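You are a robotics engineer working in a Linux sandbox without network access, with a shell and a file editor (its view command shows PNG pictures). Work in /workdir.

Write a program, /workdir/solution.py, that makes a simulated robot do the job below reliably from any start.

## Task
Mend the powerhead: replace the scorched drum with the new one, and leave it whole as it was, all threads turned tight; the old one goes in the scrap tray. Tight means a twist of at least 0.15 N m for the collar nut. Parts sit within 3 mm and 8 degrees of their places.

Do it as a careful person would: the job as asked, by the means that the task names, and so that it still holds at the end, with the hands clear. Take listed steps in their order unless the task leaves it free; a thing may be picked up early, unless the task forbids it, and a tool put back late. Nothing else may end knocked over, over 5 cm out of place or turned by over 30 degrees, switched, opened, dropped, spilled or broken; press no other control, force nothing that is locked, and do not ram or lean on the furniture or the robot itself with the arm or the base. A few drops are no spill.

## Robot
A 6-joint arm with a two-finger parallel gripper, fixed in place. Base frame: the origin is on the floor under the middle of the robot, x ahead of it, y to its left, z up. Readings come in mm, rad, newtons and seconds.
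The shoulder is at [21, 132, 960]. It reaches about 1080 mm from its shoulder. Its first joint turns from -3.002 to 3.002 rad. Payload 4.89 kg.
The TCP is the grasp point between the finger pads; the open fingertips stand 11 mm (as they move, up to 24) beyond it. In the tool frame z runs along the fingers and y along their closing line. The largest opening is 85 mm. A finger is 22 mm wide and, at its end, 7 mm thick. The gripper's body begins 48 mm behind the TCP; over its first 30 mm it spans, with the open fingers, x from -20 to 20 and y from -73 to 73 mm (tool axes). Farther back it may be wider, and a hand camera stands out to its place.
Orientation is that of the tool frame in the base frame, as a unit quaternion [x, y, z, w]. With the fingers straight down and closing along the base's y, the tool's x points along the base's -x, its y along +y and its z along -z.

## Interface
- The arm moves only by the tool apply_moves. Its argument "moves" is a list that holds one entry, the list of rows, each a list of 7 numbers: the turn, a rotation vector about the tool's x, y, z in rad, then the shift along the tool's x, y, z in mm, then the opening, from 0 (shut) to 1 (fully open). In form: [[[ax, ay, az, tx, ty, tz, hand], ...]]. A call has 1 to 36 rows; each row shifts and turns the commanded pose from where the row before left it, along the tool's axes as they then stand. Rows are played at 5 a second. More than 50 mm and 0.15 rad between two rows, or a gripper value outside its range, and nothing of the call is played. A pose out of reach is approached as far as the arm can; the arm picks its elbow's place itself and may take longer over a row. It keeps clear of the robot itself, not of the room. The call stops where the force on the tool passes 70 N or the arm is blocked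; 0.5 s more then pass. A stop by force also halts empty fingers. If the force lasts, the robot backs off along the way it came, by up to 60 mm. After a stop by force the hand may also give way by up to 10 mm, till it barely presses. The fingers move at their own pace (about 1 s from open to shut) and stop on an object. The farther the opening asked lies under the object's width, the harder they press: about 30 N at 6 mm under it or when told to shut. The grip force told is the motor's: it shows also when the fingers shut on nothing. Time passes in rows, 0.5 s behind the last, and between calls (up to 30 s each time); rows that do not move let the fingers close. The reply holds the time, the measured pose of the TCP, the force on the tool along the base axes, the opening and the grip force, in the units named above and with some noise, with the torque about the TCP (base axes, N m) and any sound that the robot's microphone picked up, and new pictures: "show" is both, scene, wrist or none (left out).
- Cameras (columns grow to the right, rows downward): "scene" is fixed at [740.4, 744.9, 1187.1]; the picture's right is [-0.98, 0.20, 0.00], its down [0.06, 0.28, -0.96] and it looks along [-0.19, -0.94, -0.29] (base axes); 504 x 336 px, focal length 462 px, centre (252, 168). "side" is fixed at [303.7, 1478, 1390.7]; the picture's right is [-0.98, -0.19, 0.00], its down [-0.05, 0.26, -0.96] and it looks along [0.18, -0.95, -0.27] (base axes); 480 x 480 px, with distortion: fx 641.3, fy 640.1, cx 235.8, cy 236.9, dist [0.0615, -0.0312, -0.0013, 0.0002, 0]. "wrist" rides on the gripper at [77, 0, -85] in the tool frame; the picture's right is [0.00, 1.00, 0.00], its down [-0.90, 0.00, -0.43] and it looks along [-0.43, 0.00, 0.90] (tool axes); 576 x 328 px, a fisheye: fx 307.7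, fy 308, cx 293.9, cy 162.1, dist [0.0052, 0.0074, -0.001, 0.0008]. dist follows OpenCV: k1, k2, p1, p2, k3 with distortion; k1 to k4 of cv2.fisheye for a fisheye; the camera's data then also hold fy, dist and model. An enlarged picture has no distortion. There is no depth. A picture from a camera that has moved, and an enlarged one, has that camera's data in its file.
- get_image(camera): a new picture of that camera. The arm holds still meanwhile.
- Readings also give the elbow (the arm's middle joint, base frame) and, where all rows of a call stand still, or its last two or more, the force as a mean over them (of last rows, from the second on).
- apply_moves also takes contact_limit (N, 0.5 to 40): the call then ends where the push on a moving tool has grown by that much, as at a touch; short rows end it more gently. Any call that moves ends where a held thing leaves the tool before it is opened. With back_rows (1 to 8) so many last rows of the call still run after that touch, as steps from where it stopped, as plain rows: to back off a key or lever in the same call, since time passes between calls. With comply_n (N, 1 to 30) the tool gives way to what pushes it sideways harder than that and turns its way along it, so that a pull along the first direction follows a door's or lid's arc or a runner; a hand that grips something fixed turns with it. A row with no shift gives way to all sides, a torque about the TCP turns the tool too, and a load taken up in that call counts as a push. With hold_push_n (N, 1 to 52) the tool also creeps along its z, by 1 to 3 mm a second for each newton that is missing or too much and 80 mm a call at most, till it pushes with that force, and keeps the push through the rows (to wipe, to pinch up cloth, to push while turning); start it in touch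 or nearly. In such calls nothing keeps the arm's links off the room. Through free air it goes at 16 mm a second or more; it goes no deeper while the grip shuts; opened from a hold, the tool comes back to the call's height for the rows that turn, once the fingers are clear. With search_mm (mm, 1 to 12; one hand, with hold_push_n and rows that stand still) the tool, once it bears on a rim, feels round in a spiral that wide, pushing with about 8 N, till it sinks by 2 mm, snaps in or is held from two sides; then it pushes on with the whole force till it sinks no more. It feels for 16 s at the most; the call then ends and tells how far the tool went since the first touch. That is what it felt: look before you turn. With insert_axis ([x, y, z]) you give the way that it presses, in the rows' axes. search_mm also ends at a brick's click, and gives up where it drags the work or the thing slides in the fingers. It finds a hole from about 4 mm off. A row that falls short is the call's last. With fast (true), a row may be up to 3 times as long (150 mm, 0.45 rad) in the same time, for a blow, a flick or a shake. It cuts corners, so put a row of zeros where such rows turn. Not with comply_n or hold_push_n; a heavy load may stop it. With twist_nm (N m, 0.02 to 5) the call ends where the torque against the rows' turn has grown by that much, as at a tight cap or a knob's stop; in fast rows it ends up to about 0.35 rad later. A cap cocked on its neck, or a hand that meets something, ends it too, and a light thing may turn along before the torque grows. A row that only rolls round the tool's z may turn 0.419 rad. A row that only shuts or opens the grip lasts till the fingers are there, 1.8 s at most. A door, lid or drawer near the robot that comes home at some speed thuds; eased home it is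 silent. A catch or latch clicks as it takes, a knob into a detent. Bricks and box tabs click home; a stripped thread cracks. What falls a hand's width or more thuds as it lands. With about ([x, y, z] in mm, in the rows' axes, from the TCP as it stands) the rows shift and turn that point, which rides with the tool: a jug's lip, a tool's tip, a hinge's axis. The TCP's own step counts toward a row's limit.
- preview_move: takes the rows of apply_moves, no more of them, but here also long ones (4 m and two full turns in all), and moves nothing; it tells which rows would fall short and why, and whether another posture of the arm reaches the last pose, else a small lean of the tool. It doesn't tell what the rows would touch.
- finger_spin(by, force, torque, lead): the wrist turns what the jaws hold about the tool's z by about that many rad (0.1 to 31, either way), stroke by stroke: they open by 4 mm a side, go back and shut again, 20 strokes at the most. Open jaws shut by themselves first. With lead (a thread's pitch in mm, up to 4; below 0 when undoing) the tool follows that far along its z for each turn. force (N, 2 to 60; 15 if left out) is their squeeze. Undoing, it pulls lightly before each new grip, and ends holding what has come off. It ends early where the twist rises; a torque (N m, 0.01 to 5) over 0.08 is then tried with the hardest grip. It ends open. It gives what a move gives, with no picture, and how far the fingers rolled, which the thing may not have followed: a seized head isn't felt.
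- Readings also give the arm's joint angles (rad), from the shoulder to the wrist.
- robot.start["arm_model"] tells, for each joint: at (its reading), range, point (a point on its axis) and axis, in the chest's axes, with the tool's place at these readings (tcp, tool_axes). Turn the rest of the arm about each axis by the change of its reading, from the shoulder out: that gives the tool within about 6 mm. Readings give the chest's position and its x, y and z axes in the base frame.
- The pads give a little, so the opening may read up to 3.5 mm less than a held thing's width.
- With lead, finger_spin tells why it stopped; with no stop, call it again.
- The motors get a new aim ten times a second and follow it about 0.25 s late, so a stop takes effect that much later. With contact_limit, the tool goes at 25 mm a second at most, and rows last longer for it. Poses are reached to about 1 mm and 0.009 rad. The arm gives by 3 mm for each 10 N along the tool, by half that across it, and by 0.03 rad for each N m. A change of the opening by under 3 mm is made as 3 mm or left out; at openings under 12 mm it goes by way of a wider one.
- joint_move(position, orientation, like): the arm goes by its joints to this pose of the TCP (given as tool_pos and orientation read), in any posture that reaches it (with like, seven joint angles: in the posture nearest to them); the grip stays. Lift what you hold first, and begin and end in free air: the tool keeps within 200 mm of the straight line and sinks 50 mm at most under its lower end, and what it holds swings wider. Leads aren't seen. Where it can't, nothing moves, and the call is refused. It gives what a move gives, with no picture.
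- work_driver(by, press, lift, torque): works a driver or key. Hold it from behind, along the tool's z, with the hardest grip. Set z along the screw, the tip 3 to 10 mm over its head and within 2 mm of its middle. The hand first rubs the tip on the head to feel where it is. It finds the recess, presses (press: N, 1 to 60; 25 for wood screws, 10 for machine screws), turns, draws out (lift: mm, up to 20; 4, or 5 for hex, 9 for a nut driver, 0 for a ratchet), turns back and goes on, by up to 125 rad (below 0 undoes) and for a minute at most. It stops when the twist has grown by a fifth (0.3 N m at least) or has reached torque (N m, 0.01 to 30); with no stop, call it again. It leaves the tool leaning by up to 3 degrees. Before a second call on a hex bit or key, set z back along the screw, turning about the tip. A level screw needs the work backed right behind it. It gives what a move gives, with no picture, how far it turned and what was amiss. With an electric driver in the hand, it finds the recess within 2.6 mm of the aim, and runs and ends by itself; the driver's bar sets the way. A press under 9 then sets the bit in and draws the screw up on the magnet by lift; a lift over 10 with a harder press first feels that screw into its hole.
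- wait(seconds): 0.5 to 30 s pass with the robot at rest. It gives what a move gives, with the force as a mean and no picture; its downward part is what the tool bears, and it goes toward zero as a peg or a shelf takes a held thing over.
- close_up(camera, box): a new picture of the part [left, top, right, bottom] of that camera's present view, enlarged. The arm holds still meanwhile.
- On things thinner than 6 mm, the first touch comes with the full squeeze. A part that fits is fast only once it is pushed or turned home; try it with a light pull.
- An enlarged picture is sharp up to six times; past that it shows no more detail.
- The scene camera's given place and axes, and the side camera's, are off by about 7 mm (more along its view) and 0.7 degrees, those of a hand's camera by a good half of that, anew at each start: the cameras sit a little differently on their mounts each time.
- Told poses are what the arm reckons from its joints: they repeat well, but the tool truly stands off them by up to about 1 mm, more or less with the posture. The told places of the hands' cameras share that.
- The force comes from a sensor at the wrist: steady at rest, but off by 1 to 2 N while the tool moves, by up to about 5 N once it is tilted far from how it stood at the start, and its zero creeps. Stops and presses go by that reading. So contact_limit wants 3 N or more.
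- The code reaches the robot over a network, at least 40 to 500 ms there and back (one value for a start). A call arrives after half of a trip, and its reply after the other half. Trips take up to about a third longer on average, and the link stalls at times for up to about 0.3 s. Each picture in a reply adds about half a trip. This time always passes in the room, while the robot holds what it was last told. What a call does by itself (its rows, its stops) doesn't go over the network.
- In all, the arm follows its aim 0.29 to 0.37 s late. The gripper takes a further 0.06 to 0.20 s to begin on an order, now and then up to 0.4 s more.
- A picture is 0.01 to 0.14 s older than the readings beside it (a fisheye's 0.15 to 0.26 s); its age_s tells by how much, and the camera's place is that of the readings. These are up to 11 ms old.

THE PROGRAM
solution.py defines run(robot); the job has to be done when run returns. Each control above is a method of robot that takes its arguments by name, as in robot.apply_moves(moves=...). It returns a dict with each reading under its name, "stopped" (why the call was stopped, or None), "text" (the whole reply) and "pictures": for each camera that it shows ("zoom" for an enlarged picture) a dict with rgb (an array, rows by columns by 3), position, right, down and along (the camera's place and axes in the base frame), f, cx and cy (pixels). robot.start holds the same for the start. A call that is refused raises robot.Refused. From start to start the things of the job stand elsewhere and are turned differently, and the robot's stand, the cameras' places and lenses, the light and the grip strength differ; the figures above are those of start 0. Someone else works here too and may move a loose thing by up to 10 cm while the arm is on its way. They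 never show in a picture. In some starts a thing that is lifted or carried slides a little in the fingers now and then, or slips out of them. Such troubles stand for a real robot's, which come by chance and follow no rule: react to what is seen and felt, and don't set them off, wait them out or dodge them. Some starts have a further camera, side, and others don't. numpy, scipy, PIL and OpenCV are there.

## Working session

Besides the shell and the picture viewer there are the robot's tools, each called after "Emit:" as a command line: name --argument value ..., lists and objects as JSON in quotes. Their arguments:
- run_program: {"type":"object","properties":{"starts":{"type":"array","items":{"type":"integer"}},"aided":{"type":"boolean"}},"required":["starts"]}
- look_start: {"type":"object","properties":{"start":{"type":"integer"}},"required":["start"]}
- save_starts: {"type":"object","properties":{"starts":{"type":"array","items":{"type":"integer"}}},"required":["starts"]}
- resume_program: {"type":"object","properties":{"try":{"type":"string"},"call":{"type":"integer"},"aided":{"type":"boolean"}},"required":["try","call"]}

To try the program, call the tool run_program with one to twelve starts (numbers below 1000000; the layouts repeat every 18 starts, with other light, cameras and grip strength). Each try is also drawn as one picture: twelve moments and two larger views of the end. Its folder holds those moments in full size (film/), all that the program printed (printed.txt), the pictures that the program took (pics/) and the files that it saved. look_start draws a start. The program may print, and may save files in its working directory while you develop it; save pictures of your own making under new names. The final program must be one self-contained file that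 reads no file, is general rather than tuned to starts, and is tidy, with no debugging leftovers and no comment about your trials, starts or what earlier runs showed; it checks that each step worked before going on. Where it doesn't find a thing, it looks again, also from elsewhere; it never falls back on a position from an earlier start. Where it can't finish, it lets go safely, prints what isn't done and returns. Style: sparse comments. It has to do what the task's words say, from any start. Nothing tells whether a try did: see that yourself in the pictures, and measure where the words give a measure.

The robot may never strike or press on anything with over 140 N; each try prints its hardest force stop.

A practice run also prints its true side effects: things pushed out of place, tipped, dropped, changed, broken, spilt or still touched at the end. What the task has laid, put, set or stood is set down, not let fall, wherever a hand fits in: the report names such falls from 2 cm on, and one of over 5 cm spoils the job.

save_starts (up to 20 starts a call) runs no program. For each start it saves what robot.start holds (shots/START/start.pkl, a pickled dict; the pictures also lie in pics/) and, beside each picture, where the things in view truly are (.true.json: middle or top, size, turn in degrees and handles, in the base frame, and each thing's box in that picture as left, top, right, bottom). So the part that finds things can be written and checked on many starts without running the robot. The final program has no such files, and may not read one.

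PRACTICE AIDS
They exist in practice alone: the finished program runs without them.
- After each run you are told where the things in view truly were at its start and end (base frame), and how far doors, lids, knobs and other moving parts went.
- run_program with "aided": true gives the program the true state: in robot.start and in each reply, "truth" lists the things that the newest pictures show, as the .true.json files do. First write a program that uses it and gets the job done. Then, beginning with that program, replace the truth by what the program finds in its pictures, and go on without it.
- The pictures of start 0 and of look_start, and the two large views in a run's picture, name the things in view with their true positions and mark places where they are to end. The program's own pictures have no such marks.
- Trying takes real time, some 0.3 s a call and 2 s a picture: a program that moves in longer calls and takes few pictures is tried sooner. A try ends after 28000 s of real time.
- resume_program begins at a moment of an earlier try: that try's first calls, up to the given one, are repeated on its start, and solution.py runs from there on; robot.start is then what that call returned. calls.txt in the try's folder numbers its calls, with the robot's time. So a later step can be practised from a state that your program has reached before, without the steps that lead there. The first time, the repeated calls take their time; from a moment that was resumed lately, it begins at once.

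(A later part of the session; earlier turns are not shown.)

```bash
cd /workdir && grep -v '^  \[' runs/011_start0/log.txt | cut -c1-220; ls runs/011_start0
```

```text
overview #0: [ 607.73 -218.93  858.  ] yaw=-135.1 s=0.66 
calib [ 1.08  3.86 -1.46] [ 0.13 -0.03  0.03] 14 rms 0.12470761641757318 [0.89 0.87 0.9  0.69 0.67 0.92 0.9  0.64 0.67 0.9  0.89 0.79 0.7  0.64]
calib [ 1.07  3.82 -1.67] [ 0.13 -0.04  0.03] 14 rms 0.1109725879669947 [0.9  0.91 0.88 0.77 0.71 0.88 0.91 0.69 0.73 0.9  0.93 0.78 0.76 0.73]
calib [ 1.12  3.8  -1.67] [ 0.14 -0.02  0.04] 14 rms 0.11410499696203767 [0.91 0.91 0.89 0.77 0.71 0.88 0.91 0.69 0.73 0.91 0.93 0.78 0.76 0.72]
frame [ 619.35 -207.96  719.83] 224.8151337222349 [array([ 14.04,  -0.03, 865.83]), array([-32.73,   0.04, 851.83]), array([ 77.02,  -0.04, 864.83]), array([124.98,   0.04, 864.83])]
spot collar nut #6: [124.96  -0.27 864.83] yaw=224.9 s=0.75 T[ 78.06   0.04 859.  ] yaw-135.0 tilt0 z[852.0, 865.0] T[126.14   0.19 859.  ] yaw-135.0 tilt0 z[852.0, 865.0]
gripped collar nut #7: [124.9   -0.06 864.83] yaw=224.8 s=0.60 T[ 78.06   0.04 859.  ] yaw-135.0 tilt0 z[852.0, 865.0] T[126.14   0.19 859.  ] yaw-135.0 tilt0 z[852.0, 865.0]
hold [-0.33  0.81 14.26] 90.01581237545896
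inhand collar nut 1.65 #8: [123.84  -0.12 882.23] yaw=386.2 s=0.43 T[ 78.06   0.04 859.  ] yaw-135.0 tilt0 z[852.0, 865.0] T[124.02  -0.52 875.  ] yaw-34.0 tilt0 z[868.0, 882.0]
SLID collar nut -1.00 #8: [124.07  -1.36 881.23] yaw=386.2 s=0.39 T[ 78.06   0.04 859.  ] yaw-135.0 tilt0 z[852.0, 865.0] T[124.02  -0.52 875.  ] yaw-34.0 tilt0 z[868.0, 882.0]
inhand collar nut 1.29 #9: [332.91 -41.76 758.34] yaw=224.6 s=0.40 T[ 78.06   0.04 859.  ] yaw-135.0 tilt0 z[852.0, 865.0] T[334.87 -40.86 751.  ] yaw164.0 tilt0 z[744.0, 757.0]
SLID collar nut -2.60 #9: [333.62 -40.42 755.74] yaw=224.6 s=0.50 T[ 78.06   0.04 859.  ] yaw-135.0 tilt0 z[852.0, 865.0] T[334.87 -40.86 751.  ] yaw164.0 tilt0 z[744.0, 757.0]
set down collar nut off by -1.2964942672831512
spot collar nut #10: [ 77.12  -0.13 864.83] yaw=224.8 s=0.80 T[ 78.06   0.04 859.  ] yaw-135.0 tilt0 z[852.0, 865.0] T[334.87 -40.86 736.  ] yaw164.0 tilt0 z[730.0, 743.0]
gripped collar nut #11: [ 76.98  -0.24 864.83] yaw=225.6 s=0.63 T[ 78.06   0.04 859.  ] yaw-135.0 tilt0 z[852.0, 865.0] T[334.87 -40.86 736.  ] yaw164.0 tilt0 z[730.0, 743.0]
hold [ 0.59  0.78 14.27] 91.12771119910367
inhand collar nut 1.86 #12: [ 76.12   0.59 883.14] yaw=392.3 s=0.43 T[ 76.65   0.03 876.  ] yaw-29.0 tilt0 z[869.0, 882.0] T[334.87 -40.86 736.  ] yaw164.0 tilt0 z[730.0, 743.0]
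SLID collar nut -0.20 #12: [ 77.56  -0.04 882.94] yaw=392.3 s=0.39 T[ 76.65   0.03 876.  ] yaw-29.0 tilt0 z[869.0, 882.0] T[334.87 -40.86 736.  ] yaw164.0 tilt0 z[730.0, 743.0]
inhand collar nut 0.51 #13: [334.49  11.95 758.63] yaw=225.6 s=0.37 T[335.4   13.59 751.  ] yaw165.0 tilt0 z[745.0, 758.0] T[334.87 -40.86 736.  ] yaw164.0 tilt0 z[730.0, 743.0]
SLID collar nut -1.00 #13: [334.88  12.73 757.63] yaw=225.6 s=0.45 T[335.4   13.59 751.  ] yaw165.0 tilt0 z[745.0, 758.0] T[334.87 -40.86 736.  ] yaw164.0 tilt0 z[730.0, 743.0]
set down collar nut off by 0.49774004070116007
spot clutch cover #14: [ 13.58  -0.2  865.83] yaw=224.8 s=0.89 T[ 46.95  -0.07 846.  ] yaw-135.0 tilt0 z[826.0, 866.0]
gripped clutch cover #15: [ 13.31  -0.49 865.83] yaw=224.8 s=0.75 T[ 46.95  -0.07 846.  ] yaw-135.0 tilt0 z[826.0, 866.0]
hold [-14.13   0.3   12.45] 0.23848466477752578
inhand clutch cover 0.49 #16: [527.79  31.39 775.51] yaw=225.4 s=0.73 T[561.62  31.29 755.  ] yaw-135.0 tilt0 z[735.0, 776.0]
SLID clutch cover 0.20 #16: [528.05  31.37 775.71] yaw=225.4 s=0.73 T[561.62  31.29 755.  ] yaw-135.0 tilt0 z[735.0, 776.0]
set down clutch cover off by 0.4641084047508457
spot retaining collar #17: [  0.08  -0.81 847.83] yaw=224.8 s=0.74 T[  0.98   0.49 842.  ] yaw-135.0 tilt0 z[837.0, 848.0]
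gripped retaining collar #18: [  0.29  -0.44 847.83] yaw=224.8 s=0.49 T[  0.98   0.49 842.  ] yaw-135.0 tilt0 z[837.0, 848.0]
hold [ 0.17  0.64 18.27] 90.35458699104547
inhand retaining collar 0.75 #19: [404.68 -19.44 746.83] yaw=225.4 s=0.51 T[406.22 -18.71 741.  ] yaw-134.0 tilt0 z[736.0, 747.0]
SLID retaining collar -1.40 #19: [404.95 -18.49 745.43] yaw=225.4 s=0.61 T[406.22 -18.71 741.  ] yaw-134.0 tilt0 z[736.0, 747.0]
set down retaining collar off by -0.9024300632407858
spot cup washer #20: [  0.23  -0.85 840.83] yaw=224.8 s=0.61 T[  0.98   0.49 838.  ] yaw-135.0 tilt0 z[835.0, 841.0]
gripped cup washer #21: [ -0.41  -0.68 840.83] yaw=224.8 s=0.54 T[  0.28  -0.22 838.  ] yaw-135.0 tilt0 z[835.0, 841.0]
hold [ 0.08  0.91 17.66] 89.84335901986991
inhand cup washer 0.26 #22: [404.82  44.51 741.63] yaw=224.5 s=0.57 T[406.01  46.35 739.  ] yaw-136.0 tilt0 z[735.0, 742.0]
set down cup washer off by 0.29775818559721756
spot rim sprocket #23: [  0.19  -0.08 832.83] yaw=224.0 s=0.72 T[  0.98   0.49 829.  ] yaw-135.0 tilt0 z[824.0, 833.0]
gripped rim sprocket #24: [ -0.43  -0.52 832.83] yaw=227.2 s=0.58 T[  0.28  -0.22 829.  ] yaw-135.0 tilt0 z[824.0, 833.0]
hold [ 0.3   0.85 14.87] 93.38278623167753
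inhand rim sprocket 0.20 #25: [279.85   8.08 754.44] yaw=228.5 s=0.68 T[280.97   8.47 750.  ] yaw-134.0 tilt0 z[746.0, 755.0]
set down rim sprocket off by -0.19604587588435152
spot scorched drum #26: [ -0.07  -0.51 833.83] yaw=225.1 s=0.68 T[  0.98   0.49 821.  ] yaw-135.0 tilt0 z[807.0, 834.0]
gripped scorched drum #27: [ -0.32  -0.3  833.83] yaw=225.2 s=0.53 T[  0.28  -0.22 821.  ] yaw-135.0 tilt0 z[807.0, 834.0]
hold [-0.64  0.77 14.56] 90.21986324135945
tray 12736.0 #27: [-224.79   87.66  747.83] yaw=224.8 s=0.49 
tray lean [0. 0. 0.]
inhand scorched drum 0.23 #28: [-224.96   87.85  767.74] yaw=224.9 s=0.65 T[-224.16   88.86  755.  ] yaw-135.0 tilt0 z[741.0, 768.0]
set down scorched drum off by -0.29824289439523
shaft #29: [  0.23  -0.59 846.13] yaw=0.0 s=0.69 
search new drum #29: [-233.77  -54.69  747.33] yaw=-34.4 s=0.52 
spot new drum #30: [-234.65  -56.96  747.33] yaw=-18.6 s=0.63 T[-234.3   -56.13  734.  ] yaw161.0 tilt0 z[720.0, 747.0]
gripped new drum #31: [-235.4   -56.55  747.33] yaw=-19.0 s=0.51 T[-234.3   -56.13  734.  ] yaw161.0 tilt0 z[720.0, 747.0]
hold [-0.76  0.82 14.27] -150.293343426611
inhand new drum 0.31 #32: [  0.07  -0.18 876.33] yaw=-15.1 s=0.43 T[  0.98   0.49 863.  ] yaw165.0 tilt0 z[849.0, 877.0]
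SLID new drum -1.00 #32: [  0.19   0.14 875.33] yaw=-15.1 s=0.43 T[  0.98   0.49 863.  ] yaw165.0 tilt0 z[849.0, 877.0]
lowered new drum short 0.7969278773477981 xy [ -0.36  -0.12 -11.5 ] [ 0.4  0.  -0.9]
fitted new drum #33: [ -0.39  -0.91 833.83] yaw=-15.1 s=0.50 T[  0.28  -0.22 821.  ] yaw165.0 tilt0 z[807.0, 834.0]
spot rim sprocket #34: [280.07   8.91 738.83] yaw=226.0 s=0.79 T[280.97   8.47 734.  ] yaw-134.0 tilt0 z[730.0, 739.0]
gripped rim sprocket #35: [279.68   8.36 738.83] yaw=226.2 s=0.68 T[280.26   9.17 734.  ] yaw-134.0 tilt0 z[730.0, 739.0]
hold [ 0.53  0.39 15.17] 90.08977905678196
inhand rim sprocket 0.29 #36: [  0.6   -1.42 865.23] yaw=225.1 s=0.57 T[  0.99  -0.92 861.  ] yaw-135.0 tilt0 z[856.0, 865.0]
lowered rim sprocket short 0.297736642593577 xy [  0.2    0.02 -13.  ] [-0.3  0.1  0.4]
fitted rim sprocket #37: [  0.07  -0.3  832.83] yaw=224.1 s=0.72 T[  0.28  -0.22 829.  ] yaw-135.0 tilt0 z[824.0, 833.0]
spot cup washer #38: [405.24  45.36 725.83] yaw=224.5 s=0.67 T[406.01  46.35 723.  ] yaw-136.0 tilt0 z[720.0, 726.0]
gripped cup washer #39: [404.84  45.14 725.83] yaw=224.5 s=0.59 T[406.01  46.35 723.  ] yaw-136.0 tilt0 z[720.0, 726.0]
hold [ 0.02  0.81 18.47] 89.48207313632179
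inhand cup washer 0.74 #40: [  0.06   0.13 862.23] yaw=224.3 s=0.52 T[  0.98   0.49 860.  ] yaw-136.0 tilt0 z[857.0, 863.0]
SLID cup washer -0.20 #40: [  0.17   0.25 862.03] yaw=224.3 s=0.47 T[  0.98   0.49 860.  ] yaw-136.0 tilt0 z[857.0, 863.0]
lowered cup washer short -0.695756683128252 xy [-0.32  0.63 -5.99] [ 0.1 -0.1  0.7]
fitted cup washer #41: [ -0.61  -1.17 840.83] yaw=223.8 s=0.57 T[  0.28  -0.22 838.  ] yaw-136.0 tilt0 z[835.0, 841.0]
spot retaining collar #42: [405.22 -19.83 730.83] yaw=225.4 s=0.76 T[406.22 -18.71 725.  ] yaw-134.0 tilt0 z[720.0, 731.0]
gripped retaining collar #43: [404.26 -19.82 730.83] yaw=225.4 s=0.58 T[405.51 -19.41 726.  ] yaw-134.0 tilt0 z[720.0, 731.0]
hold [-0.05  1.06 17.96] 90.46046087979838
inhand retaining collar 0.61 #44: [  0.02   0.97 866.63] yaw=224.8 s=0.44 T[  0.27   1.2  861.  ] yaw-135.0 tilt0 z[856.0, 867.0]
SLID retaining collar -0.60 #44: [ -0.24   0.98 866.03] yaw=224.8 s=0.48 T[  0.27   1.2  861.  ] yaw-135.0 tilt0 z[856.0, 867.0]
lowered retaining collar short -0.2894732543120426 xy [-0.3   0.86  1.42] [-4.5  3.2 20.3]
fitted retaining collar #45: [  0.11   0.18 847.83] yaw=225.4 s=0.78 T[  0.98   0.49 843.  ] yaw-134.0 tilt0 z[838.0, 849.0]
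spot clutch cover #46: [528.14  31.24 759.83] yaw=225.2 s=0.89 T[562.33  32.   740.  ] yaw-135.0 tilt0 z[720.0, 760.0]
gripped clutch cover #47: [528.45  31.28 759.83] yaw=225.1 s=0.75 T[562.33  32.   740.  ] yaw-135.0 tilt0 z[720.0, 760.0]
hold [-14.35   0.04  12.38] -0.1271928011420647
inhand clutch cover 0.40 #48: [ 13.98  -1.76 913.48] yaw=225.0 s=0.76 T[ 46.95  -1.48 894.  ] yaw-135.0 tilt0 z[873.0, 914.0]
lowered clutch cover short -0.15290597182422516 xy [-0.26  0.33 -0.15] [ 0.3  0.4 -1.7]
fitted clutch cover #49: [ 13.87   0.17 865.83] yaw=225.0 s=0.89 T[ 46.94   1.35 846.  ] yaw-135.0 tilt0 z[826.0, 866.0]
spot collar nut #50: [333.98  12.12 742.83] yaw=223.4 s=0.65 T[334.7   12.88 736.  ] yaw165.0 tilt0 z[730.0, 743.0] T[334.87 -40.86 736.  ] yaw164.0 tilt0 z[730.0, 743.0]
gripped collar nut #51: [333.03  12.02 742.83] yaw=223.2 s=0.52 T[334.7   12.88 737.  ] yaw163.0 tilt0 z[730.0, 743.0] T[334.87 -40.86 736.  ] yaw164.0 tilt0 z[730.0, 743.0]
hold [-0.08  1.13 13.96] 89.99270979741327
inhand collar nut 2.17 #52: [ 75.07  -0.2  887.64] yaw=391.0 s=0.47 T[ 75.94  -0.68 881.  ] yaw-29.0 tilt0 z[875.0, 888.0] T[334.87 -40.86 736.  ] yaw164.0 tilt0 z[730.0, 743.0]
SLID collar nut 1.00 #52: [ 76.38  -0.4  888.64] yaw=391.0 s=0.32 T[ 75.94  -0.68 881.  ] yaw-29.0 tilt0 z[875.0, 888.0] T[334.87 -40.86 736.  ] yaw164.0 tilt0 z[730.0, 743.0]
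lowered collar nut short 5.6019806581875855 xy [ 0.07 -0.21 14.11] [ 0.1 -1.   0.4]
lowered collar nut short 5.6019806581875855 xy [ 0.14 -0.28 14.11] [-0.1 -0.8  0.7]
lowered collar nut short -0.09346945700326614 xy [2.3  0.24 8.41] [-0.3 -0.7  0.4]
screw #53: [ 77.28  -0.05 870.83] yaw=90.8 s=0.60 T[ 78.06   0.04 865.  ] yaw31.0 tilt0 z[859.0, 872.0] T[334.87 -40.86 736.  ] yaw164.0 tilt0 z[730.0, 743.0]
screw #54: [ 77.27  -0.03 869.83] yaw=91.1 s=0.59 T[ 78.06   0.04 864.  ] yaw91.0 tilt0 z[858.0, 871.0] T[334.87 -40.86 736.  ] yaw164.0 tilt0 z[730.0, 743.0]
screw #55: [ 77.48   0.08 869.03] yaw=91.0 s=0.56 T[ 78.06   0.04 863.  ] yaw151.0 tilt0 z[857.0, 870.0] T[334.87 -40.86 736.  ] yaw164.0 tilt0 z[730.0, 743.0]
screw #56: [ 77.28  -0.07 868.03] yaw=91.0 s=0.58 T[ 78.06   0.04 862.  ] yaw-149.0 tilt0 z[856.0, 869.0] T[334.87 -40.86 736.  ] yaw164.0 tilt0 z[730.0, 743.0]
screw #57: [ 77.32  -0.08 866.43] yaw=91.0 s=0.61 T[ 78.06   0.04 861.  ] yaw-89.0 tilt0 z[855.0, 868.0] T[334.87 -40.86 736.  ] yaw164.0 tilt0 z[730.0, 743.0]
screw #58: [ 77.15   0.09 865.83] yaw=91.3 s=0.63 T[ 78.06   0.04 860.  ] yaw-29.0 tilt0 z[854.0, 867.0] T[334.87 -40.86 736.  ] yaw164.0 tilt0 z[730.0, 743.0]
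tight #59: [ 77.21  -0.14 864.83] yaw=304.6 s=0.82 T[ 78.06   0.04 859.  ] yaw-55.0 tilt0 z[852.0, 865.0] T[334.87 -40.86 736.  ] yaw164.0 tilt0 z[730.0, 743.0]
spot collar nut #60: [333.83 -41.09 742.83] yaw=223.4 s=0.65 T[ 78.06   0.04 859.  ] yaw-55.0 tilt0 z[852.0, 865.0] T[334.87 -40.86 736.  ] yaw164.0 tilt0 z[730.0, 743.0]
gripped collar nut #61: [332.5  -40.88 742.83] yaw=224.3 s=0.55 T[ 78.06   0.04 859.  ] yaw-55.0 tilt0 z[852.0, 865.0] T[334.16 -40.15 737.  ] yaw164.0 tilt0 z[730.0, 743.0]
hold [-0.5   0.96 14.27] 90.81975636846447
inhand collar nut 2.02 #62: [123.68   1.15 887.34] yaw=386.8 s=0.47 T[ 78.06   0.04 859.  ] yaw-55.0 tilt0 z[852.0, 865.0] T[124.73   0.19 881.  ] yaw-34.0 tilt0 z[874.0, 887.0]
SLID collar nut 0.20 #62: [124.67   0.23 887.54] yaw=386.8 s=0.27 T[ 78.06   0.04 859.  ] yaw-55.0 tilt0 z[852.0, 865.0] T[124.73   0.19 881.  ] yaw-34.0 tilt0 z[874.0, 887.0]
lowered collar nut short -0.09623563072182151 xy [1.79 0.   8.41] [-3.3 -2.2 -2.6]
screw #63: [125.44   0.14 871.03] yaw=86.3 s=0.58 T[ 78.06   0.04 859.  ] yaw-55.0 tilt0 z[852.0, 865.0] T[126.14   0.19 865.  ] yaw26.0 tilt0 z[859.0, 872.0]
screw #64: [125.24   0.03 870.23] yaw=86.3 s=0.57 T[ 78.06   0.04 859.  ] yaw-55.0 tilt0 z[852.0, 865.0] T[126.14   0.19 864.  ] yaw87.0 tilt0 z[858.0, 871.0]
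screw #65: [125.48   0.1  868.83] yaw=86.4 s=0.54 T[ 78.06   0.04 859.  ] yaw-55.0 tilt0 z[852.0, 865.0] T[126.14   0.19 863.  ] yaw146.0 tilt0 z[857.0, 870.0]
screw #66: [125.31   0.06 867.63] yaw=86.6 s=0.58 T[ 78.06   0.04 859.  ] yaw-55.0 tilt0 z[852.0, 865.0] T[126.14   0.19 862.  ] yaw-153.0 tilt0 z[856.0, 869.0]
screw #67: [125.36   0.11 866.83] yaw=86.4 s=0.59 T[ 78.06   0.04 859.  ] yaw-55.0 tilt0 z[852.0, 865.0] T[126.14   0.19 861.  ] yaw-94.0 tilt0 z[855.0, 868.0]
screw #68: [125.44   0.11 865.63] yaw=86.6 s=0.62 T[ 78.06   0.04 859.  ] yaw-55.0 tilt0 z[852.0, 865.0] T[126.14   0.19 860.  ] yaw-33.0 tilt0 z[854.0, 867.0]
tight #69: [125.04   0.12 864.83] yaw=299.8 s=0.81 T[ 78.06   0.04 859.  ] yaw-55.0 tilt0 z[852.0, 865.0] T[126.14   0.19 859.  ] yaw-60.0 tilt0 z[852.0, 865.0]
calib.pkl
calls.txt
film
film.png
log.txt
pics
printed.txt
solution.py
```

View /workdir/runs/011_start0/film.png

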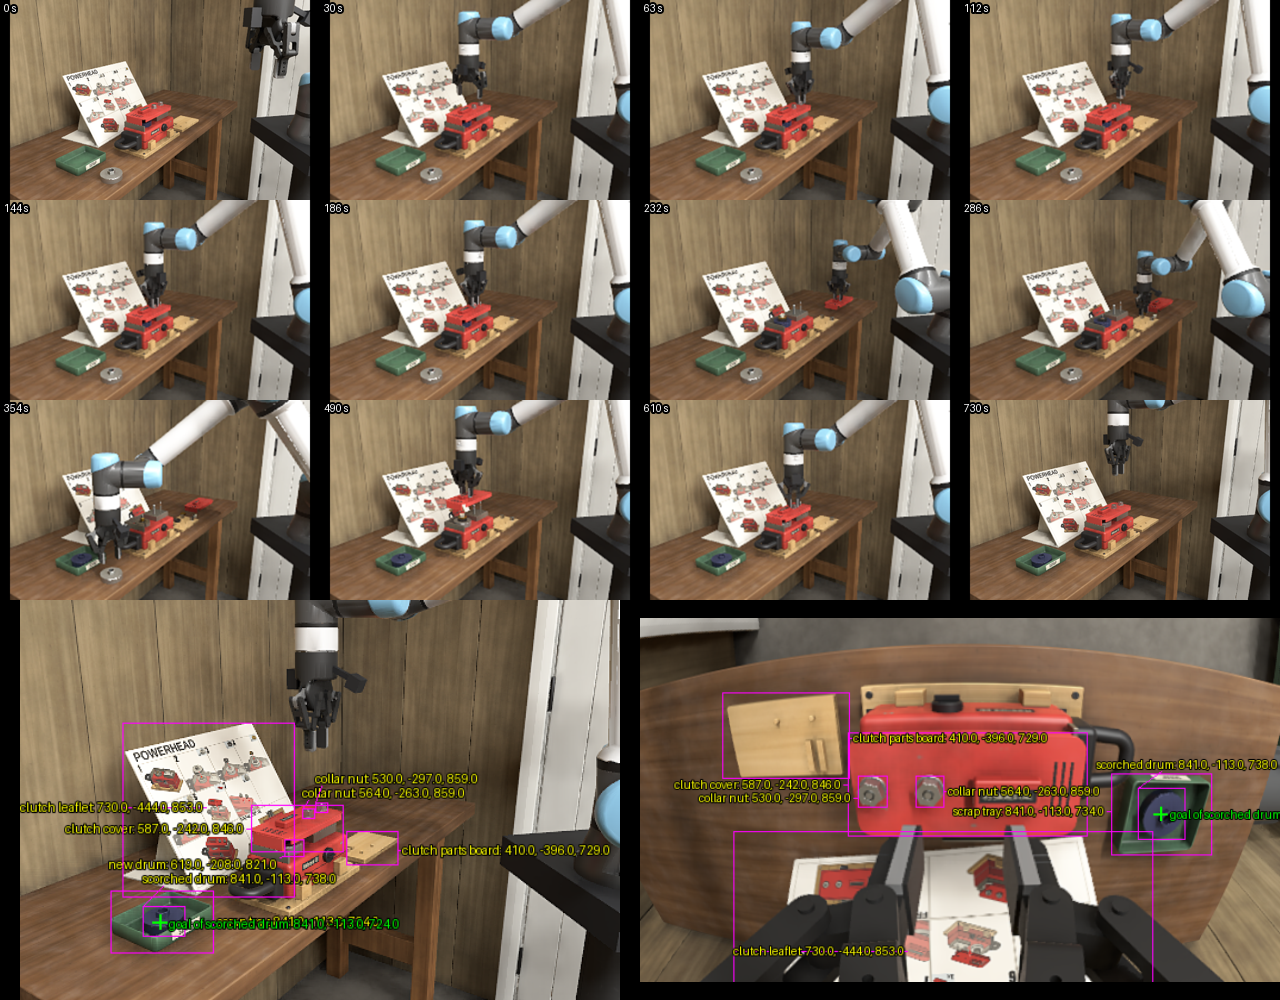

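```bash
cd /workdir && awk '/^spot retaining collar #42/,/^fitted retaining/' runs/011_start0/log.txt | cut -c1-230 | sed 's/<step<again//'; echo; awk '/^screw #58/,/^tight/' runs/011_start0/log.txt | sed 's/screw_on<mend<run//; s/aim=\[[^]]*\]//' | cut -c1-150; for s in 0 1 2 4 8 9 10 11; do grep -h -A0 'fitted retaining\|lowered retaining' runs/011_start$s/log.txt | cut -c1-200; done
```

```text
spot retaining collar #42: [405.22 -19.83 730.83] yaw=225.4 s=0.76 T[406.22 -18.71 725.  ] yaw-134.0 tilt0 z[720.0, 731.0]
  [449.5] move<take<step n=2  p=[405.44 -18.78 760.6 ] aim=[405.22 -19.83 759.83] yaw=135.0 f=[-0.1 -0.1  0.5] tz=-0.01 w=29.6  
  [450.8] move<take<step n=3 {'contact_limit': 5.0} p=[405.23 -18.85 750.7 ] aim=[405.22 -19.83 749.5 ] yaw=135.0 f=[0.2 0.4 0.1] tz=-0.01 w=29.6  
  [451.9] settle<take<step n=1  p=[405.38 -19.98 748.7 ] aim=[405.22 -19.83 748.7 ] yaw=135.0 f=[0.  0.  0.3] tz=-0.02 w=29.6  
  [453.5] fingers<take<step n=2  p=[405.3  -19.91 748.8 ] aim=[405.22 -19.83 748.7 ] yaw=135.0 f=[ 0.1  -0.06  0.24] tz=-0.01 w=18.1  
gripped retaining collar #43: [404.26 -19.82 730.83] yaw=225.4 s=0.58 T[405.51 -19.41 726.  ] yaw-134.0 tilt0 z[720.0, 731.0]
hold [-0.05  1.06 17.96] 90.46046087979838
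  [455.4] move<travel<lower_onto n=5  p=[405.31 -20.48 910.6 ] aim=[405.22 -19.83 910.8 ] yaw=135.0 f=[ 0.5 -0.3  0. ] tz=-0.03 w=18.1  
  [458.6] move<travel<lower_onto n=13  p=[  0.7    0.92 910.1 ] aim=[  1.29  -0.64 910.8 ] yaw=134.4 f=[-0.4 -0.4 -0.2] tz=-0.03 w=18.1  
  [459.9] move<travel<lower_onto n=3  p=[  0.84   0.35 884.6 ] aim=[  1.29  -0.64 885.1 ] yaw=134.4 f=[ 0.42 -0.24  0.05] tz=0.0 w=18.1  
inhand retaining collar 0.61 #44: [  0.02   0.97 866.63] yaw=224.8 s=0.44 T[  0.27   1.2  861.  ] yaw-135.0 tilt0 z[856.0, 867.0]
SLID retaining collar -0.60 #44: [ -0.24   0.98 866.03] yaw=224.8 s=0.48 T[  0.27   1.2  861.  ] yaw-135.0 tilt0 z[856.0, 867.0]
  [461.2] move<lower_onto<step n=2 {'contact_limit': 6.0} p=[  1.55  -0.64 876.6 ] aim=[  1.36  -1.23 877.7 ] yaw=134.4 f=[ 0.3 -0.4  0. ] tz=-0.01 w=18.1  
  [462.1] settle<lower_onto<step n=1  p=[  0.63  -0.99 877.7 ] aim=[  1.36  -1.23 877.7 ] yaw=135.0 f=[ 0.3 -0.2  0. ] tz=-0.01 w=18.1  
  [463.0] settle<lower_onto<step n=1  p=[  1.41  -0.78 877.9 ] aim=[  1.36  -1.23 877.7 ] yaw=134.9 f=[ 0.  -0.2 -0.1] tz=-0.02 w=18.1  
  [463.9] settle<lower_onto<step n=1  p=[  1.27  -0.92 878.  ] aim=[  1.36  -1.23 877.7 ] yaw=134.9 f=[-0.1 -0.3  0. ] tz=-0.01 w=18.1  
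  [466.8] move<lower_onto<step n=11 {'contact_limit': 25.0} p=[  1.13  -0.5  866.1 ] aim=[  1.36  -1.23 856.9 ] yaw=135.0 f=[-4.5  3.2 20.3] tz=0.01 w=18.1  
lowered retaining collar short -0.2894732543120426 xy [-0.3   0.86  1.42] [-4.5  3.2 20.3]
  [469.2] fingers<let_go<step n=2  p=[  1.06  -0.43 866.4 ] aim=[  1.13  -0.5  866.1 ] yaw=135.0 f=[-0.13 -0.17  0.24] tz=-0.01 w=30.0  
  [470.3] move<shift<let_go n=2  p=[  0.92  -0.71 877.3 ] aim=[  1.13  -0.5  886.1 ] yaw=135.0 f=[-0.3 -0.7 -0.3] tz=-0.01 w=30.0  
  [471.6] move<shift<step n=3  p=[  1.13  -0.64 892.1 ] aim=[  0.92  -0.71 892.3 ] yaw=135.0 f=[ 0.04 -0.17 -0.56] tz=-0.04 w=30.0  
fitted retaining collar #45: [  0.11   0.18 847.83] yaw=225.4 s=0.78 T[  0.98   0.49 843.  ] yaw-134.0 tilt0 z[838.0, 849.0]

screw #58: [ 77.15   0.09 865.83] yaw=91.3 s=0.63 T[ 78.06   0.04 860.  ] yaw-29.0 tilt0 z[854.0, 867.0] T[334.87 -40.86 736.  ] yaw164.0 tilt0 z[730.
  [584.2]  n=16  p=[ 78.13   0.81 879.5 ]  yaw=301.1 f=[-0.09 -0.33  1.53] tz=-0.02 w=18.8  
  [585.1]  n=1  p=[ 78.34   0.74 879.5 ]  yaw=286.3 f=[-0.6 -0.2  2.6] tz=0.0 w=18.8  
  [586.0]  n=1  p=[ 78.48   0.6  879.4 ]  yaw=271.2 f=[-0.7 -0.1  2.7] tz=0.0 w=18.8  
  [586.9]  n=1  p=[ 78.62   0.6  879.3 ]  yaw=256.1 f=[-1.1 -0.3  3. ] tz=0.0 w=18.8  
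  [587.8]  n=1  p=[ 78.77   0.46 879.2 ]  yaw=241.1 f=[-4.2  0.3  3.2] tz=0.01 w=18.8  
  [588.8]  n=1  p=[ 78.84   0.25 879.2 ]  yaw=225.9 f=[-4.1  0.9  3.1] tz=0.02 w=18.8  
  [589.6]  n=1  p=[ 78.77  -0.1  879.  ]  yaw=211.1 f=[-4.3  1.1  2.8] tz=0.02 w=18.8  
  [590.5]  n=1  p=[ 78.7   -0.32 879.  ]  yaw=196.2 f=[-4.5  1.4  5.3] tz=0.01 w=18.8  
  [591.4]  n=1  p=[ 78.56  -0.46 878.9 ]  yaw=181.3 f=[-4.1  1.3  5.5] tz=0.01 w=18.8  
  [592.3]  n=1  p=[ 78.13  -0.6  878.9 ]  yaw=166.2 f=[-4.2  0.8  5.3] tz=0.03 w=18.8  
  [593.4]  n=1  p=[ 77.92  -0.67 878.8 ]  yaw=151.0 f=[-3.7  4.1  5.8] tz=-0.03 w=18.8  
  [594.3]  n=1  p=[ 77.71  -0.6  878.8 ]  yaw=136.3 f=[-3.7  4.1  6.3] tz=0.0 w=18.8  
  [595.2]  n=1  p=[ 77.5   -0.53 878.7 ]  yaw=121.1 f=[-3.2  3.4  5.8] tz=0.01 w=18.8  
  [596.1]  n=1  p=[ 77.43  -0.74 878.8 ]  yaw=106.1 f=[-4.2  3.4  6.3] tz=0.0 w=18.8  
  [597.0]  n=1  p=[ 77.14  -0.6  878.7 ]  yaw=91.1 f=[-3.4  3.2  5.7] tz=0.0 w=18.8  
  [597.9]  n=1  p=[ 77.    -0.46 878.7 ]  yaw=75.9 f=[-3.5  3.   6.1] tz=0.0 w=18.8  
  [598.8]  n=1  p=[ 77.    -0.04 878.6 ]  yaw=61.1 f=[-3.5  3.2  5.5] tz=0.03 w=18.8  
  [599.7]  n=1  p=[ 77.    0.1 878.5]  yaw=46.2 f=[0.5 2.6 5.4] tz=0.01 w=18.8  
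  [600.6]  n=1  p=[ 77.     0.39 878.5 ]  yaw=31.2 f=[-0.5  2.5  5.1] tz=-0.02 w=18.8  
  [601.5]  n=1  p=[ 77.14   0.53 878.4 ]  yaw=16.0 f=[0.  2.7 5.1] tz=0.0 w=18.8  
  [602.4]  n=1  p=[ 77.35   0.74 878.3 ]  yaw=1.3 f=[-0.8  2.4  4.9] tz=0.01 w=18.8  
  [607.9]  n=16  p=[ 78.2    1.45 877.9 ]  yaw=301.3 f=[-0.29 -0.03  2.52] tz=-0.03 w=18.8  
  [608.8]  n=1  p=[ 78.62   1.31 877.9 ]  yaw=286.3 f=[-1.8 -2.   4.2] tz=0.02 w=18.8  
  [609.7]  n=1  p=[ 78.62   1.03 878.1 ]  yaw=271.3 f=[-1.8 -1.6  4.8] tz=0.01 w=18.8  
  [610.6]  n=1  p=[ 78.76   0.74 878.1 ]  yaw=256.4 f=[-1.4 -2.   4.9] tz=0.0 w=18.8  
  [611.5]  n=1  p=[ 79.05   0.6  877.9 ]  yaw=241.3 f=[-5.  -0.8  5.3] tz=0.05 w=18.8  
  [612.4]  n=1  p=[ 79.05   0.32 877.9 ]  yaw=226.8 f=[-4.9 -1.   4.8] tz=0.28 w=18.8  
  [613.5]  n=1  p=[ 78.77   0.04 878.  ]  yaw=212.2 f=[-4.3  0.9  5.6] tz=0.56 w=19.2  
  [615.5] fingers<let_go<screw_on n=2  p=[ 78.77   0.04 878.  ]  yaw=212.0 f=[ 0.01 -0.18 -0.08] tz=-0.04 w=31.5  
  [616.6] move<shift<let_go n=2  p=[ 77.7    1.38 896.1 ]  yaw=210.5 f=[ 0.  -0.1 -0.7] tz=-0.02 w=31.5  
  [618.3] roll_to<screw_on<mend n=5  p=[ 77.7    1.24 896.1 ]  yaw=134.4 f=[ 0.1  0.  -0.7] tz=-0.03 w=31.5  
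tight #59: [ 77.21  -0.14 864.83] yaw=304.6 s=0.82 T[ 78.06   0.04 859.  ] yaw-55.0 tilt0 z[852.0, 865.0] T[334.87 -40.86 736.  ] yaw164.0 tilt0 z[730
lowered retaining collar short -0.2894732543120426 xy [-0.3   0.86  1.42] [-4.5  3.2 20.3]
--
fitted retaining collar #45: [  0.11   0.18 847.83] yaw=225.4 s=0.78 T[  0.98   0.49 843.  ] yaw-134.0 tilt0 z[838.0, 849.0]
lowered retaining collar short 0.6987164977780367 xy [ 0.11 -0.12  2.4 ] [-3.   2.9 21.6]
--
fitted retaining collar #45: [ -0.16   0.3  848.24] yaw=225.6 s=0.66 T[  0.17  -1.02 843.  ] yaw-134.0 tilt0 z[838.0, 849.0]
lowered retaining collar short 0.3067406263810426 xy [0.23 0.29 2.01] [-4.4  3.4 19.6]
--
fitted retaining collar #47: [  0.1    0.18 848.04] yaw=225.2 s=0.77 T[ -0.15   0.22 843.  ] yaw-134.0 tilt0 z[838.0, 849.0]
lowered retaining collar short -0.7983017489513031 xy [-0.44  0.8   0.9 ] [-3.1  1.9 20.1]
--
fitted retaining collar #48: [ -0.37   0.4  848.44] yaw=224.7 s=0.82 T[  0.29  -0.66 843.  ] yaw-135.0 tilt0 z[838.0, 849.0]
lowered retaining collar short 0.5993768122900747 xy [-0.52  0.64  2.3 ] [-2.8  1.9 19. ]
--
fitted retaining collar #45: [ -0.06   0.31 847.84] yaw=224.7 s=0.74 T[  0.01  -0.04 843.  ] yaw-94.0 tilt0 z[838.0, 849.0]
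lowered retaining collar short -0.20244633828838232 xy [0.47 0.83 1.5 ] [-2.9  2.9 20.1]
--
fitted retaining collar #45: [ -0.12   0.53 848.04] yaw=225.0 s=0.80 T[ -0.7   -0.36 843.  ] yaw-135.0 tilt0 z[838.0, 849.0]
lowered retaining collar short 0.29686503136713327 xy [0.55 0.03 1.99] [-4.   2.6 18.8]
--
fitted retaining collar #45: [  0.    -0.69 848.15] yaw=224.8 s=0.71 T[  1.04  -0.28 842.  ] yaw-135.0 tilt0 z[837.0, 848.0]
```

```bash
cd /workdir && grep -il 'sound\|click\|thud' runs/011_start*/log.txt runs/011_start*/calls.txt; grep -h -i 'sound\|click\|thud' runs/011_start*/log.txt | cut -c1-260 | head -20; echo ---2; awk '/^set down retaining/{print} /^spot retaining collar #4[0-9]/,0' runs/011_start2/log.txt | sed 's/<step<again//; s/aim=\[[^]]*\]//' | cut -c1-170 | head -40; echo ---3; tail -22 runs/011_start3/log.txt | cut -c1-230
```

```text
runs/011_start3/log.txt
runs/011_start5/log.txt
  [113.8] move<travel<set_down n=8  p=[294.39 -31.7  909.7 ] aim=[335.51 -39.37 908.9 ] yaw=135.0 f=[-0.2 -0.6 -0.2] tz=0.01 w=0.0 stopped in row 6: the held thing left the tool; the commande {'heard': 'thud'}
  [251.1] move<travel<set_down n=16  p=[543.05  30.2  933.7 ] aim=[543.06  29.42 933.92] yaw=225.2 f=[ 1.   0.7 -0.1] tz=0.0 w=0.0 stopped in row 16: the held thing left the tool; the command {'heard': 'thud'}
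---2
set down retaining collar off by -1.0992161511666154
spot retaining collar #42: [404.84 -20.29 731.33] yaw=225.4 s=0.78 T[404.19 -19.07 725.  ] yaw-108.0 tilt0 z[720.0, 731.0]
  [510.2] move<take<step n=2  p=[404.97 -20.83 760.1 ]  yaw=135.0 f=[ 0.5 -0.4  1. ] tz=0.0 w=29.4  
  [511.8] move<take<step n=3 {'contact_limit': 5.0} p=[404.83 -21.12 749.9 ]  yaw=135.0 f=[-0.4 -0.2  0.9] tz=0.01 w=29.4  
  [512.9] settle<take<step n=1  p=[404.76 -21.04 750.2 ]  yaw=135.0 f=[-0.6 -0.2  1.1] tz=0.0 w=29.4  
  [513.9] settle<take<step n=1  p=[405.04 -19.63 748.9 ]  yaw=135.0 f=[-0.4  0.7  0.6] tz=-0.01 w=29.4  
  [515.0] settle<take<step n=1  p=[405.04 -19.63 748.9 ]  yaw=135.0 f=[-0.2  0.7  0.6] tz=0.0 w=29.4  
  [516.1] settle<take<step n=1  p=[403.98 -20.27 748.6 ]  yaw=135.0 f=[-0.2  0.   0.8] tz=0.0 w=29.4  
  [517.2] settle<take<step n=1  p=[405.26 -20.27 749.9 ]  yaw=135.0 f=[0.3 0.1 0.6] tz=0.0 w=29.4  
  [519.1] fingers<take<step n=2  p=[405.19 -20.34 750.  ]  yaw=135.0 f=[0.42 0.11 0.56] tz=0.0 w=16.7  
  [520.8] fingers<take<step n=2  p=[405.19 -20.34 749.9 ]  yaw=135.0 f=[0.44 0.1  0.52] tz=0.0 w=29.4  
  [522.1] move<shift<take n=2  p=[405.19 -20.62 774.7 ]  yaw=135.0 f=[0.4 0.4 0.2] tz=-0.01 w=29.4  
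  [523.4] move<travel<spot n=2  p=[405.05 -20.62 780.8 ]  yaw=134.5 f=[0.5 0.3 0.8] tz=-0.01 w=39.7  
  [524.9] move<travel<spot n=3  p=[404.69 -19.7  781.  ]  yaw=135.0 f=[0.07 0.   0.56] tz=-0.01 w=39.7  
spot retaining collar #43: [405.71 -20.2  731.33] yaw=225.4 s=0.76 T[405.61 -19.06 725.  ] yaw-111.0 tilt0 z[720.0, 731.0]
  [526.6] move<take<step n=2  p=[405.68 -20.27 760.3 ]  yaw=135.0 f=[-0.3  0.3  0.7] tz=0.01 w=29.4  
  [528.1] move<take<step n=3 {'contact_limit': 5.0} p=[405.68 -20.27 750.  ]  yaw=135.0 f=[-0.1  0.2  0.9] tz=0.0 w=29.4  
  [529.2] settle<take<step n=1  p=[405.75 -20.19 750.2 ]  yaw=135.0 f=[-0.2  0.   1. ] tz=0.0 w=29.4  
  [530.3] settle<take<step n=1  p=[405.61 -20.48 749.1 ]  yaw=135.0 f=[-0.1  0.   1. ] tz=0.01 w=29.4  
  [532.0] fingers<take<step n=2  p=[405.61 -20.48 749.2 ]  yaw=135.0 f=[-0.03 -0.03  0.99] tz=0.01 w=16.7  
  [533.7] fingers<take<step n=2  p=[405.68 -20.41 749.2 ]  yaw=135.0 f=[-0.04 -0.07  0.96] tz=0.01 w=29.4  
  [535.0] move<shift<take n=2  p=[405.96 -20.12 773.9 ]  yaw=135.0 f=[-0.4 -0.1  0.8] tz=-0.01 w=29.4  
  [536.2] move<travel<spot n=2  p=[405.82 -20.12 780.8 ]  yaw=135.0 f=[ 0.6 -0.3  0.4] tz=-0.01 w=39.7  
  [537.8] move<travel<spot n=3  p=[405.61 -20.05 781.9 ]  yaw=135.0 f=[ 0.55 -0.21  0.64] tz=-0.01 w=39.7  
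spot retaining collar #44: [405.88 -20.42 731.33] yaw=225.4 s=0.75 T[405.61 -19.06 725.  ] yaw-112.0 tilt0 z[720.0, 731.0]
  [539.5] move<take<step n=2  p=[405.61 -20.48 760.2 ]  yaw=135.0 f=[-0.3  0.4  0.6] tz=0.01 w=29.4  
  [541.0] move<take<step n=3 {'contact_limit': 5.0} p=[405.68 -20.12 750.5 ]  yaw=135.0 f=[ 0.1 -0.4  1.1] tz=0.0 w=29.4  
  [542.1] settle<take<step n=1  p=[405.89 -20.19 749.2 ]  yaw=134.5 f=[0.1 0.  0.9] tz=0.0 w=29.4  
  [543.8] fingers<take<step n=2  p=[405.96 -20.83 749.3 ]  yaw=134.5 f=[-0.14  0.15  0.73] tz=0.0 w=16.7  
  [545.4] fingers<take<step n=2  p=[405.96 -20.83 749.3 ]  yaw=134.5 f=[-0.15  0.16  0.67] tz=0.01 w=29.4  
  [546.7] move<shift<take n=2  p=[405.68 -20.83 774.1 ]  yaw=135.0 f=[-0.2  0.2  0.6] tz=-0.01 w=29.4  
---3
  [110.9] roll_to<unscrew<step n=8  p=[125.29   0.31 897.  ] aim=[125.5   -0.05 896.84] yaw=135.3 f=[-0.1 -0.2 -0.4] tz=0.0 w=18.7  
  [112.1] move<travel<set_down n=2  p=[125.29   0.16 909.3 ] aim=[125.5   -0.05 908.9 ] yaw=134.8 f=[-0.1 -0.5 -0.9] tz=0.0 w=18.7  
  [113.8] move<travel<set_down n=8  p=[294.39 -31.7  909.7 ] aim=[335.51 -39.37 908.9 ] yaw=135.0 f=[-0.2 -0.6 -0.2] tz=0.01 w=0.0 stopped in row 6: the held thing left the tool; the commande {'heard': 'thud'}
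SLIPPED collar nut [294.39 -31.7  909.7 ]
  [115.4] move<travel<spot n=2  p=[294.67 -31.7  927.4 ] aim=[294.39 -31.7  927.95] yaw=135.0 f=[-0.3 -0.3 -0.2] tz=0.0 w=40.8  
  [116.8] move<travel<spot n=3  p=[294.53 -31.84 928.4 ] aim=[294.39 -31.7  927.95] yaw=135.0 f=[-0.03 -0.08 -0.12] tz=-0.01 w=40.8  
spot collar nut #9: [306.87 -30.38 877.95] yaw=245.5 s=0.12 T[ 77.56  -0.05 859.  ] yaw-135.0 tilt0 z[852.0, 865.0] T[284.9  -51.04 739.  ] yaw-100.0 tilt17 z[729.0, 750.0]
  [118.8] move<travel<search n=2  p=[294.32 -32.06 949.5 ] aim=[294.39 -31.7  949.85] yaw=135.4 f=[-0.3 -0.5 -0.3] tz=-0.01 w=84.7  
  [120.2] move<travel<search n=3  p=[294.29   0.4  949.8 ] aim=[294.39  -0.   949.85] yaw=135.0 f=[ 0.19 -0.78  0.09] tz=0.0 w=84.7  
search collar nut #9: [284.11 -52.19 732.85] yaw=259.5 s=0.62 
  [122.5] move<travel<spot n=5  p=[284.2  -52.17 801.1 ] aim=[284.11 -52.19 800.85] yaw=109.4 f=[-0.3 -0.2 -0.3] tz=0.02 w=41.1  
  [123.9] move<travel<spot n=3  p=[284.27 -52.81 783.1 ] aim=[284.11 -52.19 782.85] yaw=109.3 f=[-0.03 -0.38 -0.27] tz=0.0 w=41.1  
spot collar nut #10: [287.7  -47.5  732.85] yaw=259.6 s=0.38 T[ 77.56  -0.05 859.  ] yaw-135.0 tilt0 z[852.0, 865.0] T[284.9  -51.04 739.  ] yaw-100.0 tilt17 z[729.0, 750.0]
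  [126.0] move<travel<search n=5  p=[284.2  -52.03 950.3 ] aim=[284.11 -52.19 949.85] yaw=109.3 f=[ 0.  -0.5 -0.1] tz=0.0 w=84.7  
  [127.9] move<travel<search n=6  p=[283.54   0.22 949.6 ] aim=[284.11  -0.   949.85] yaw=135.0 f=[-0.14 -0.17  0.04] tz=-0.01 w=84.7  
search collar nut #10: [284.65 -52.06 732.85] yaw=260.7 s=0.63 
  [130.2] move<travel<spot n=5  p=[285.05 -52.03 801.2 ] aim=[284.65 -52.06 800.85] yaw=110.8 f=[ 0.2 -0.3 -0.1] tz=0.0 w=41.1  
  [131.6] move<travel<spot n=3  p=[284.9  -52.17 783.  ] aim=[284.65 -52.06 782.85] yaw=110.8 f=[ 0.13 -0.41 -0.36] tz=0.0 w=41.1  
spot collar nut #11: [287.31 -47.65 732.85] yaw=259.9 s=0.35 T[ 77.56  -0.05 859.  ] yaw-135.0 tilt0 z[852.0, 865.0] T[284.9  -51.04 739.  ] yaw-100.0 tilt17 z[729.0, 750.0]
  [133.7] move<travel<search n=5  p=[284.62 -51.89 949.8 ] aim=[284.65 -52.06 949.85] yaw=110.8 f=[ 0.2 -0.2 -0.3] tz=0.0 w=85.3  
  [135.6] move<travel<search n=6  p=[284.18   0.86 950.  ] aim=[284.65   0.   949.85] yaw=134.7 f=[ 0.05 -0.53 -0.21] tz=-0.01 w=85.3  
search collar nut #11: [284.31 -52.05 732.85] yaw=260.9 s=0.63 
```

```bash
cd /workdir && echo ---5; awk '/^gripped scorched/,0' runs/011_start5/log.txt | sed 's/<step<again//; s/aim=\[[^]]*\]//' | cut -c1-220 | head -30; for s in 6 7; do echo ---$s; grep '^search\|^spot new' runs/011_start$s/log.txt; done; echo ---9;  awk '/^gripped clutch cover #[45]/,0' runs/011_start9/log.txt | sed 's/<step<again//' | cut -c1-250 | head -30; for s in 0 1 2 3 4 5 6 7 8 9 10 11; do echo $s $(grep -c SLIPPED runs/011_start$s/log.txt); done
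```

```text
---5
gripped scorched drum #30: [ -0.59   0.35 834.04] yaw=226.0 s=0.54 T[  0.01  -0.19 821.  ] yaw-134.0 tilt0 z[807.0, 834.0]
hold [-0.17  0.66 15.06] 90.33799087706372
  [394.4] move<shift<lift_to n=9 {'contact_limit': 12.0} p=[ -0.13   0.1  893.1 ]  yaw=135.7 f=[ 0.2  0.  -1.9] tz=-0.01 w=20.8  
  [395.9] move<travel<find_tray n=2  p=[ -0.13   0.1  935.  ]  yaw=135.7 f=[ 0.4  0.6 -2. ] tz=0.01 w=20.8  
  [397.8] move<travel<find_tray n=9  p=[-148.57   20.74  935.1 ]  yaw=135.2 f=[0.4 0.4 0. ] tz=0.0 w=0.0 stopped in row 5: the held thing left the tool; the commande 
SLIPPED scorched drum [-148.57   20.74  935.1 ]
  [400.7] move<travel<spot n=4  p=[-148.21   20.95  884.1 ]  yaw=135.8 f=[0.76 0.47 0.06] tz=0.01 w=42.8  
spot scorched drum #31: [-139.32   22.46  834.04] yaw=225.2 s=0.07 T[-206.55  163.76  740.  ] yaw90.0 tilt150 z[704.0, 776.0]
  [403.0] move<travel<search n=3  p=[-148.21   20.81  950.1 ]  yaw=136.3 f=[ 0.8  0.3 -0.7] tz=-0.02 w=84.8  
  [404.6] move<travel<search n=3  p=[-148.2    -0.12  950.6 ]  yaw=135.1 f=[ 0.15  0.37 -0.23] tz=0.01 w=84.8  
search scorched drum #31: [-97.7   13.89 747.54] yaw=255.3 s=0.29 
  [407.3] move<travel<search n=5  p=[-230.44   -0.23  950.1 ]  yaw=135.2 f=[0.47 0.44 0.17] tz=0.01 w=84.8  
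search scorched drum #31: [-334.17  -41.27  747.54] yaw=233.3 s=0.45 
  [410.8] move<travel<search n=9  p=[  1.63  -0.54 950.4 ]  yaw=134.7 f=[0.44 0.14 0.12] tz=0.0 w=84.8  
search scorched drum #31: [ -3.44  35.35 747.54] yaw=246.7 s=0.31 
---6
search new drum #29: [-305.33  -41.95  747.74] yaw=-13.9 s=0.49 
search new drum #29: [-305.37  -42.    747.74] yaw=-13.7 s=0.50 
search new drum #29: [ 28.5   24.76 757.74] yaw=-22.7 s=0.28 
---7
search new drum #29: [-223.86   85.75  747.34] yaw=-11.1 s=0.45 
search new drum #29: [-224.64   85.96  747.34] yaw=4.3 s=0.46 
search new drum #29: [-100.88    9.89  757.34] yaw=16.8 s=0.37 
---9
gripped clutch cover #47: [527.65  29.32 759.84] yaw=224.5 s=0.68 T[559.97  28.18 740.  ] yaw-135.0 tilt0 z[720.0, 760.0]
hold [-13.69  -0.87  11.61] -0.21649331871192148
  [485.2] move<travel<lower_onto n=5  p=[541.79  28.92 933.5 ] aim=[541.54  28.72 933.45] yaw=224.7 f=[-0.2 -0.1 -2.9] tz=-0.02 w=26.0  
  [489.1] move<travel<lower_onto n=16  p=[ 26.67  -0.76 934.  ] aim=[ 27.5   -0.82 933.45] yaw=225.1 f=[-0.5 -0.8 -2.1] tz=-0.01 w=26.0  
  [490.4] move<travel<lower_onto n=3  p=[ 27.87  -0.54 925.7 ] aim=[ 27.5   -0.82 925.45] yaw=225.0 f=[-0.37 -0.49 -2.18] tz=0.0 w=26.0  
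inhand clutch cover 0.32 #48: [ 13.99   0.08 914.07] yaw=224.8 s=0.67 T[ 45.97  -0.64 894.  ] yaw-135.0 tilt0 z[874.0, 915.0]
  [491.7] move<lower_onto<step n=2 {'contact_limit': 6.0} p=[ 27.8   -0.47 917.6 ] aim=[ 27.5   -0.82 917.45] yaw=225.0 f=[-0.2 -0.2 -2.2] tz=0.0 w=26.0  
  [492.6] settle<lower_onto<step n=1  p=[ 27.8   -0.47 917.6 ] aim=[ 27.5   -0.82 917.45] yaw=225.0 f=[-0.5 -0.3 -2.1] tz=0.01 w=26.0  
  [493.6] settle<lower_onto<step n=1  p=[ 27.59  -0.68 917.7 ] aim=[ 27.5   -0.82 917.45] yaw=225.0 f=[-0.2 -0.6 -2.2] tz=0.01 w=26.0  
  [498.6] move<lower_onto<step n=22 {'contact_limit': 6.0} p=[ 26.95  -0.47 880.6 ] aim=[ 27.5   -0.82 873.65] yaw=225.0 f=[-0.6 -0.4 -1.8] tz=-0.01 w=26.0 stopped in row 22: the force on the tool changed by as much  
lowered clutch cover short 3.0395779016608913 xy [-0.45  0.35  3.04] [-0.6 -0.4 -1.8]
  [499.7] move<shift<lower_onto n=2  p=[ 26.95  -0.33 880.8 ] aim=[ 27.05  -0.49 880.6 ] yaw=225.0 f=[-0.4 -0.5  0. ] tz=0.0 w=26.0  
  [501.1] move<lower_onto<step n=4 {'contact_limit': 6.0} p=[ 27.44  -0.82 880.5 ] aim=[ 27.5   -0.83 873.65] yaw=225.0 f=[-0.2  0.  -0.4] tz=-0.01 w=26.0 stopped in row 4: the force on the tool changed by as much a 
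lowered clutch cover short 2.9831163051021576 xy [ 0.   -0.04  2.98] [-0.2  0.  -0.4]
  [518.4] lower_onto n=2 {'hold_push_n': 9.0, 'search_mm': 2.5} p=[ 26.59   1.3  879.7 ] aim=[ 27.44  -0.82 880.5 ] yaw=223.5 f=[-1.14 -0.48  4.84] tz=0.34 w=26.0  {'the tool went since the first touch': [2.1, -1.1, -0.5]}
  [519.9] move<lower_onto<step n=4 {'contact_limit': 6.0} p=[ 26.59   1.15 879.7 ] aim=[ 27.47  -1.19 873.65] yaw=223.4 f=[-0.5 -1.1  1.2] tz=-0.02 w=26.0 stopped in row 4: the force on the tool changed by as much a 
lowered clutch cover short 2.3735004490052916 xy [-0.99  2.29  2.37] [-0.5 -1.1  1.2]
  [537.1] lower_onto n=2 {'hold_push_n': 9.0, 'search_mm': 2.5} p=[ 26.52   0.23 878.8 ] aim=[ 26.59   1.15 879.7 ] yaw=224.6 f=[-0.22 -0.6   5.1 ] tz=-0.06 w=26.0  {'the tool went since the first touch': [-0.7, 0.9, -0.6]}
  [538.5] move<lower_onto<step n=3 {'contact_limit': 6.0} p=[ 26.52  -0.05 878.8 ] aim=[ 27.49  -0.95 873.65] yaw=224.8 f=[-3.4 -1.1  1.2] tz=-0.04 w=26.0 stopped in row 3: the force on the tool changed by as much a 
lowered clutch cover short 1.571642188705141 xy [-1.16  0.74  1.57] [-3.4 -1.1  1.2]
  [555.6] lower_onto n=2 {'hold_push_n': 9.0, 'search_mm': 2.5} p=[ 25.26  -3.3  877.7 ] aim=[ 26.52  -0.05 878.8 ] yaw=227.6 f=[ 0.52 -1.76  4.37] tz=-0.51 w=26.0  {'the tool went since the first touch': [-1.4, 3.1, -1.4]}
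0 0
1 0
2 0
3 1
4 1
5 2
6 0
7 0
8 1
9 0
10 0
11 0
```

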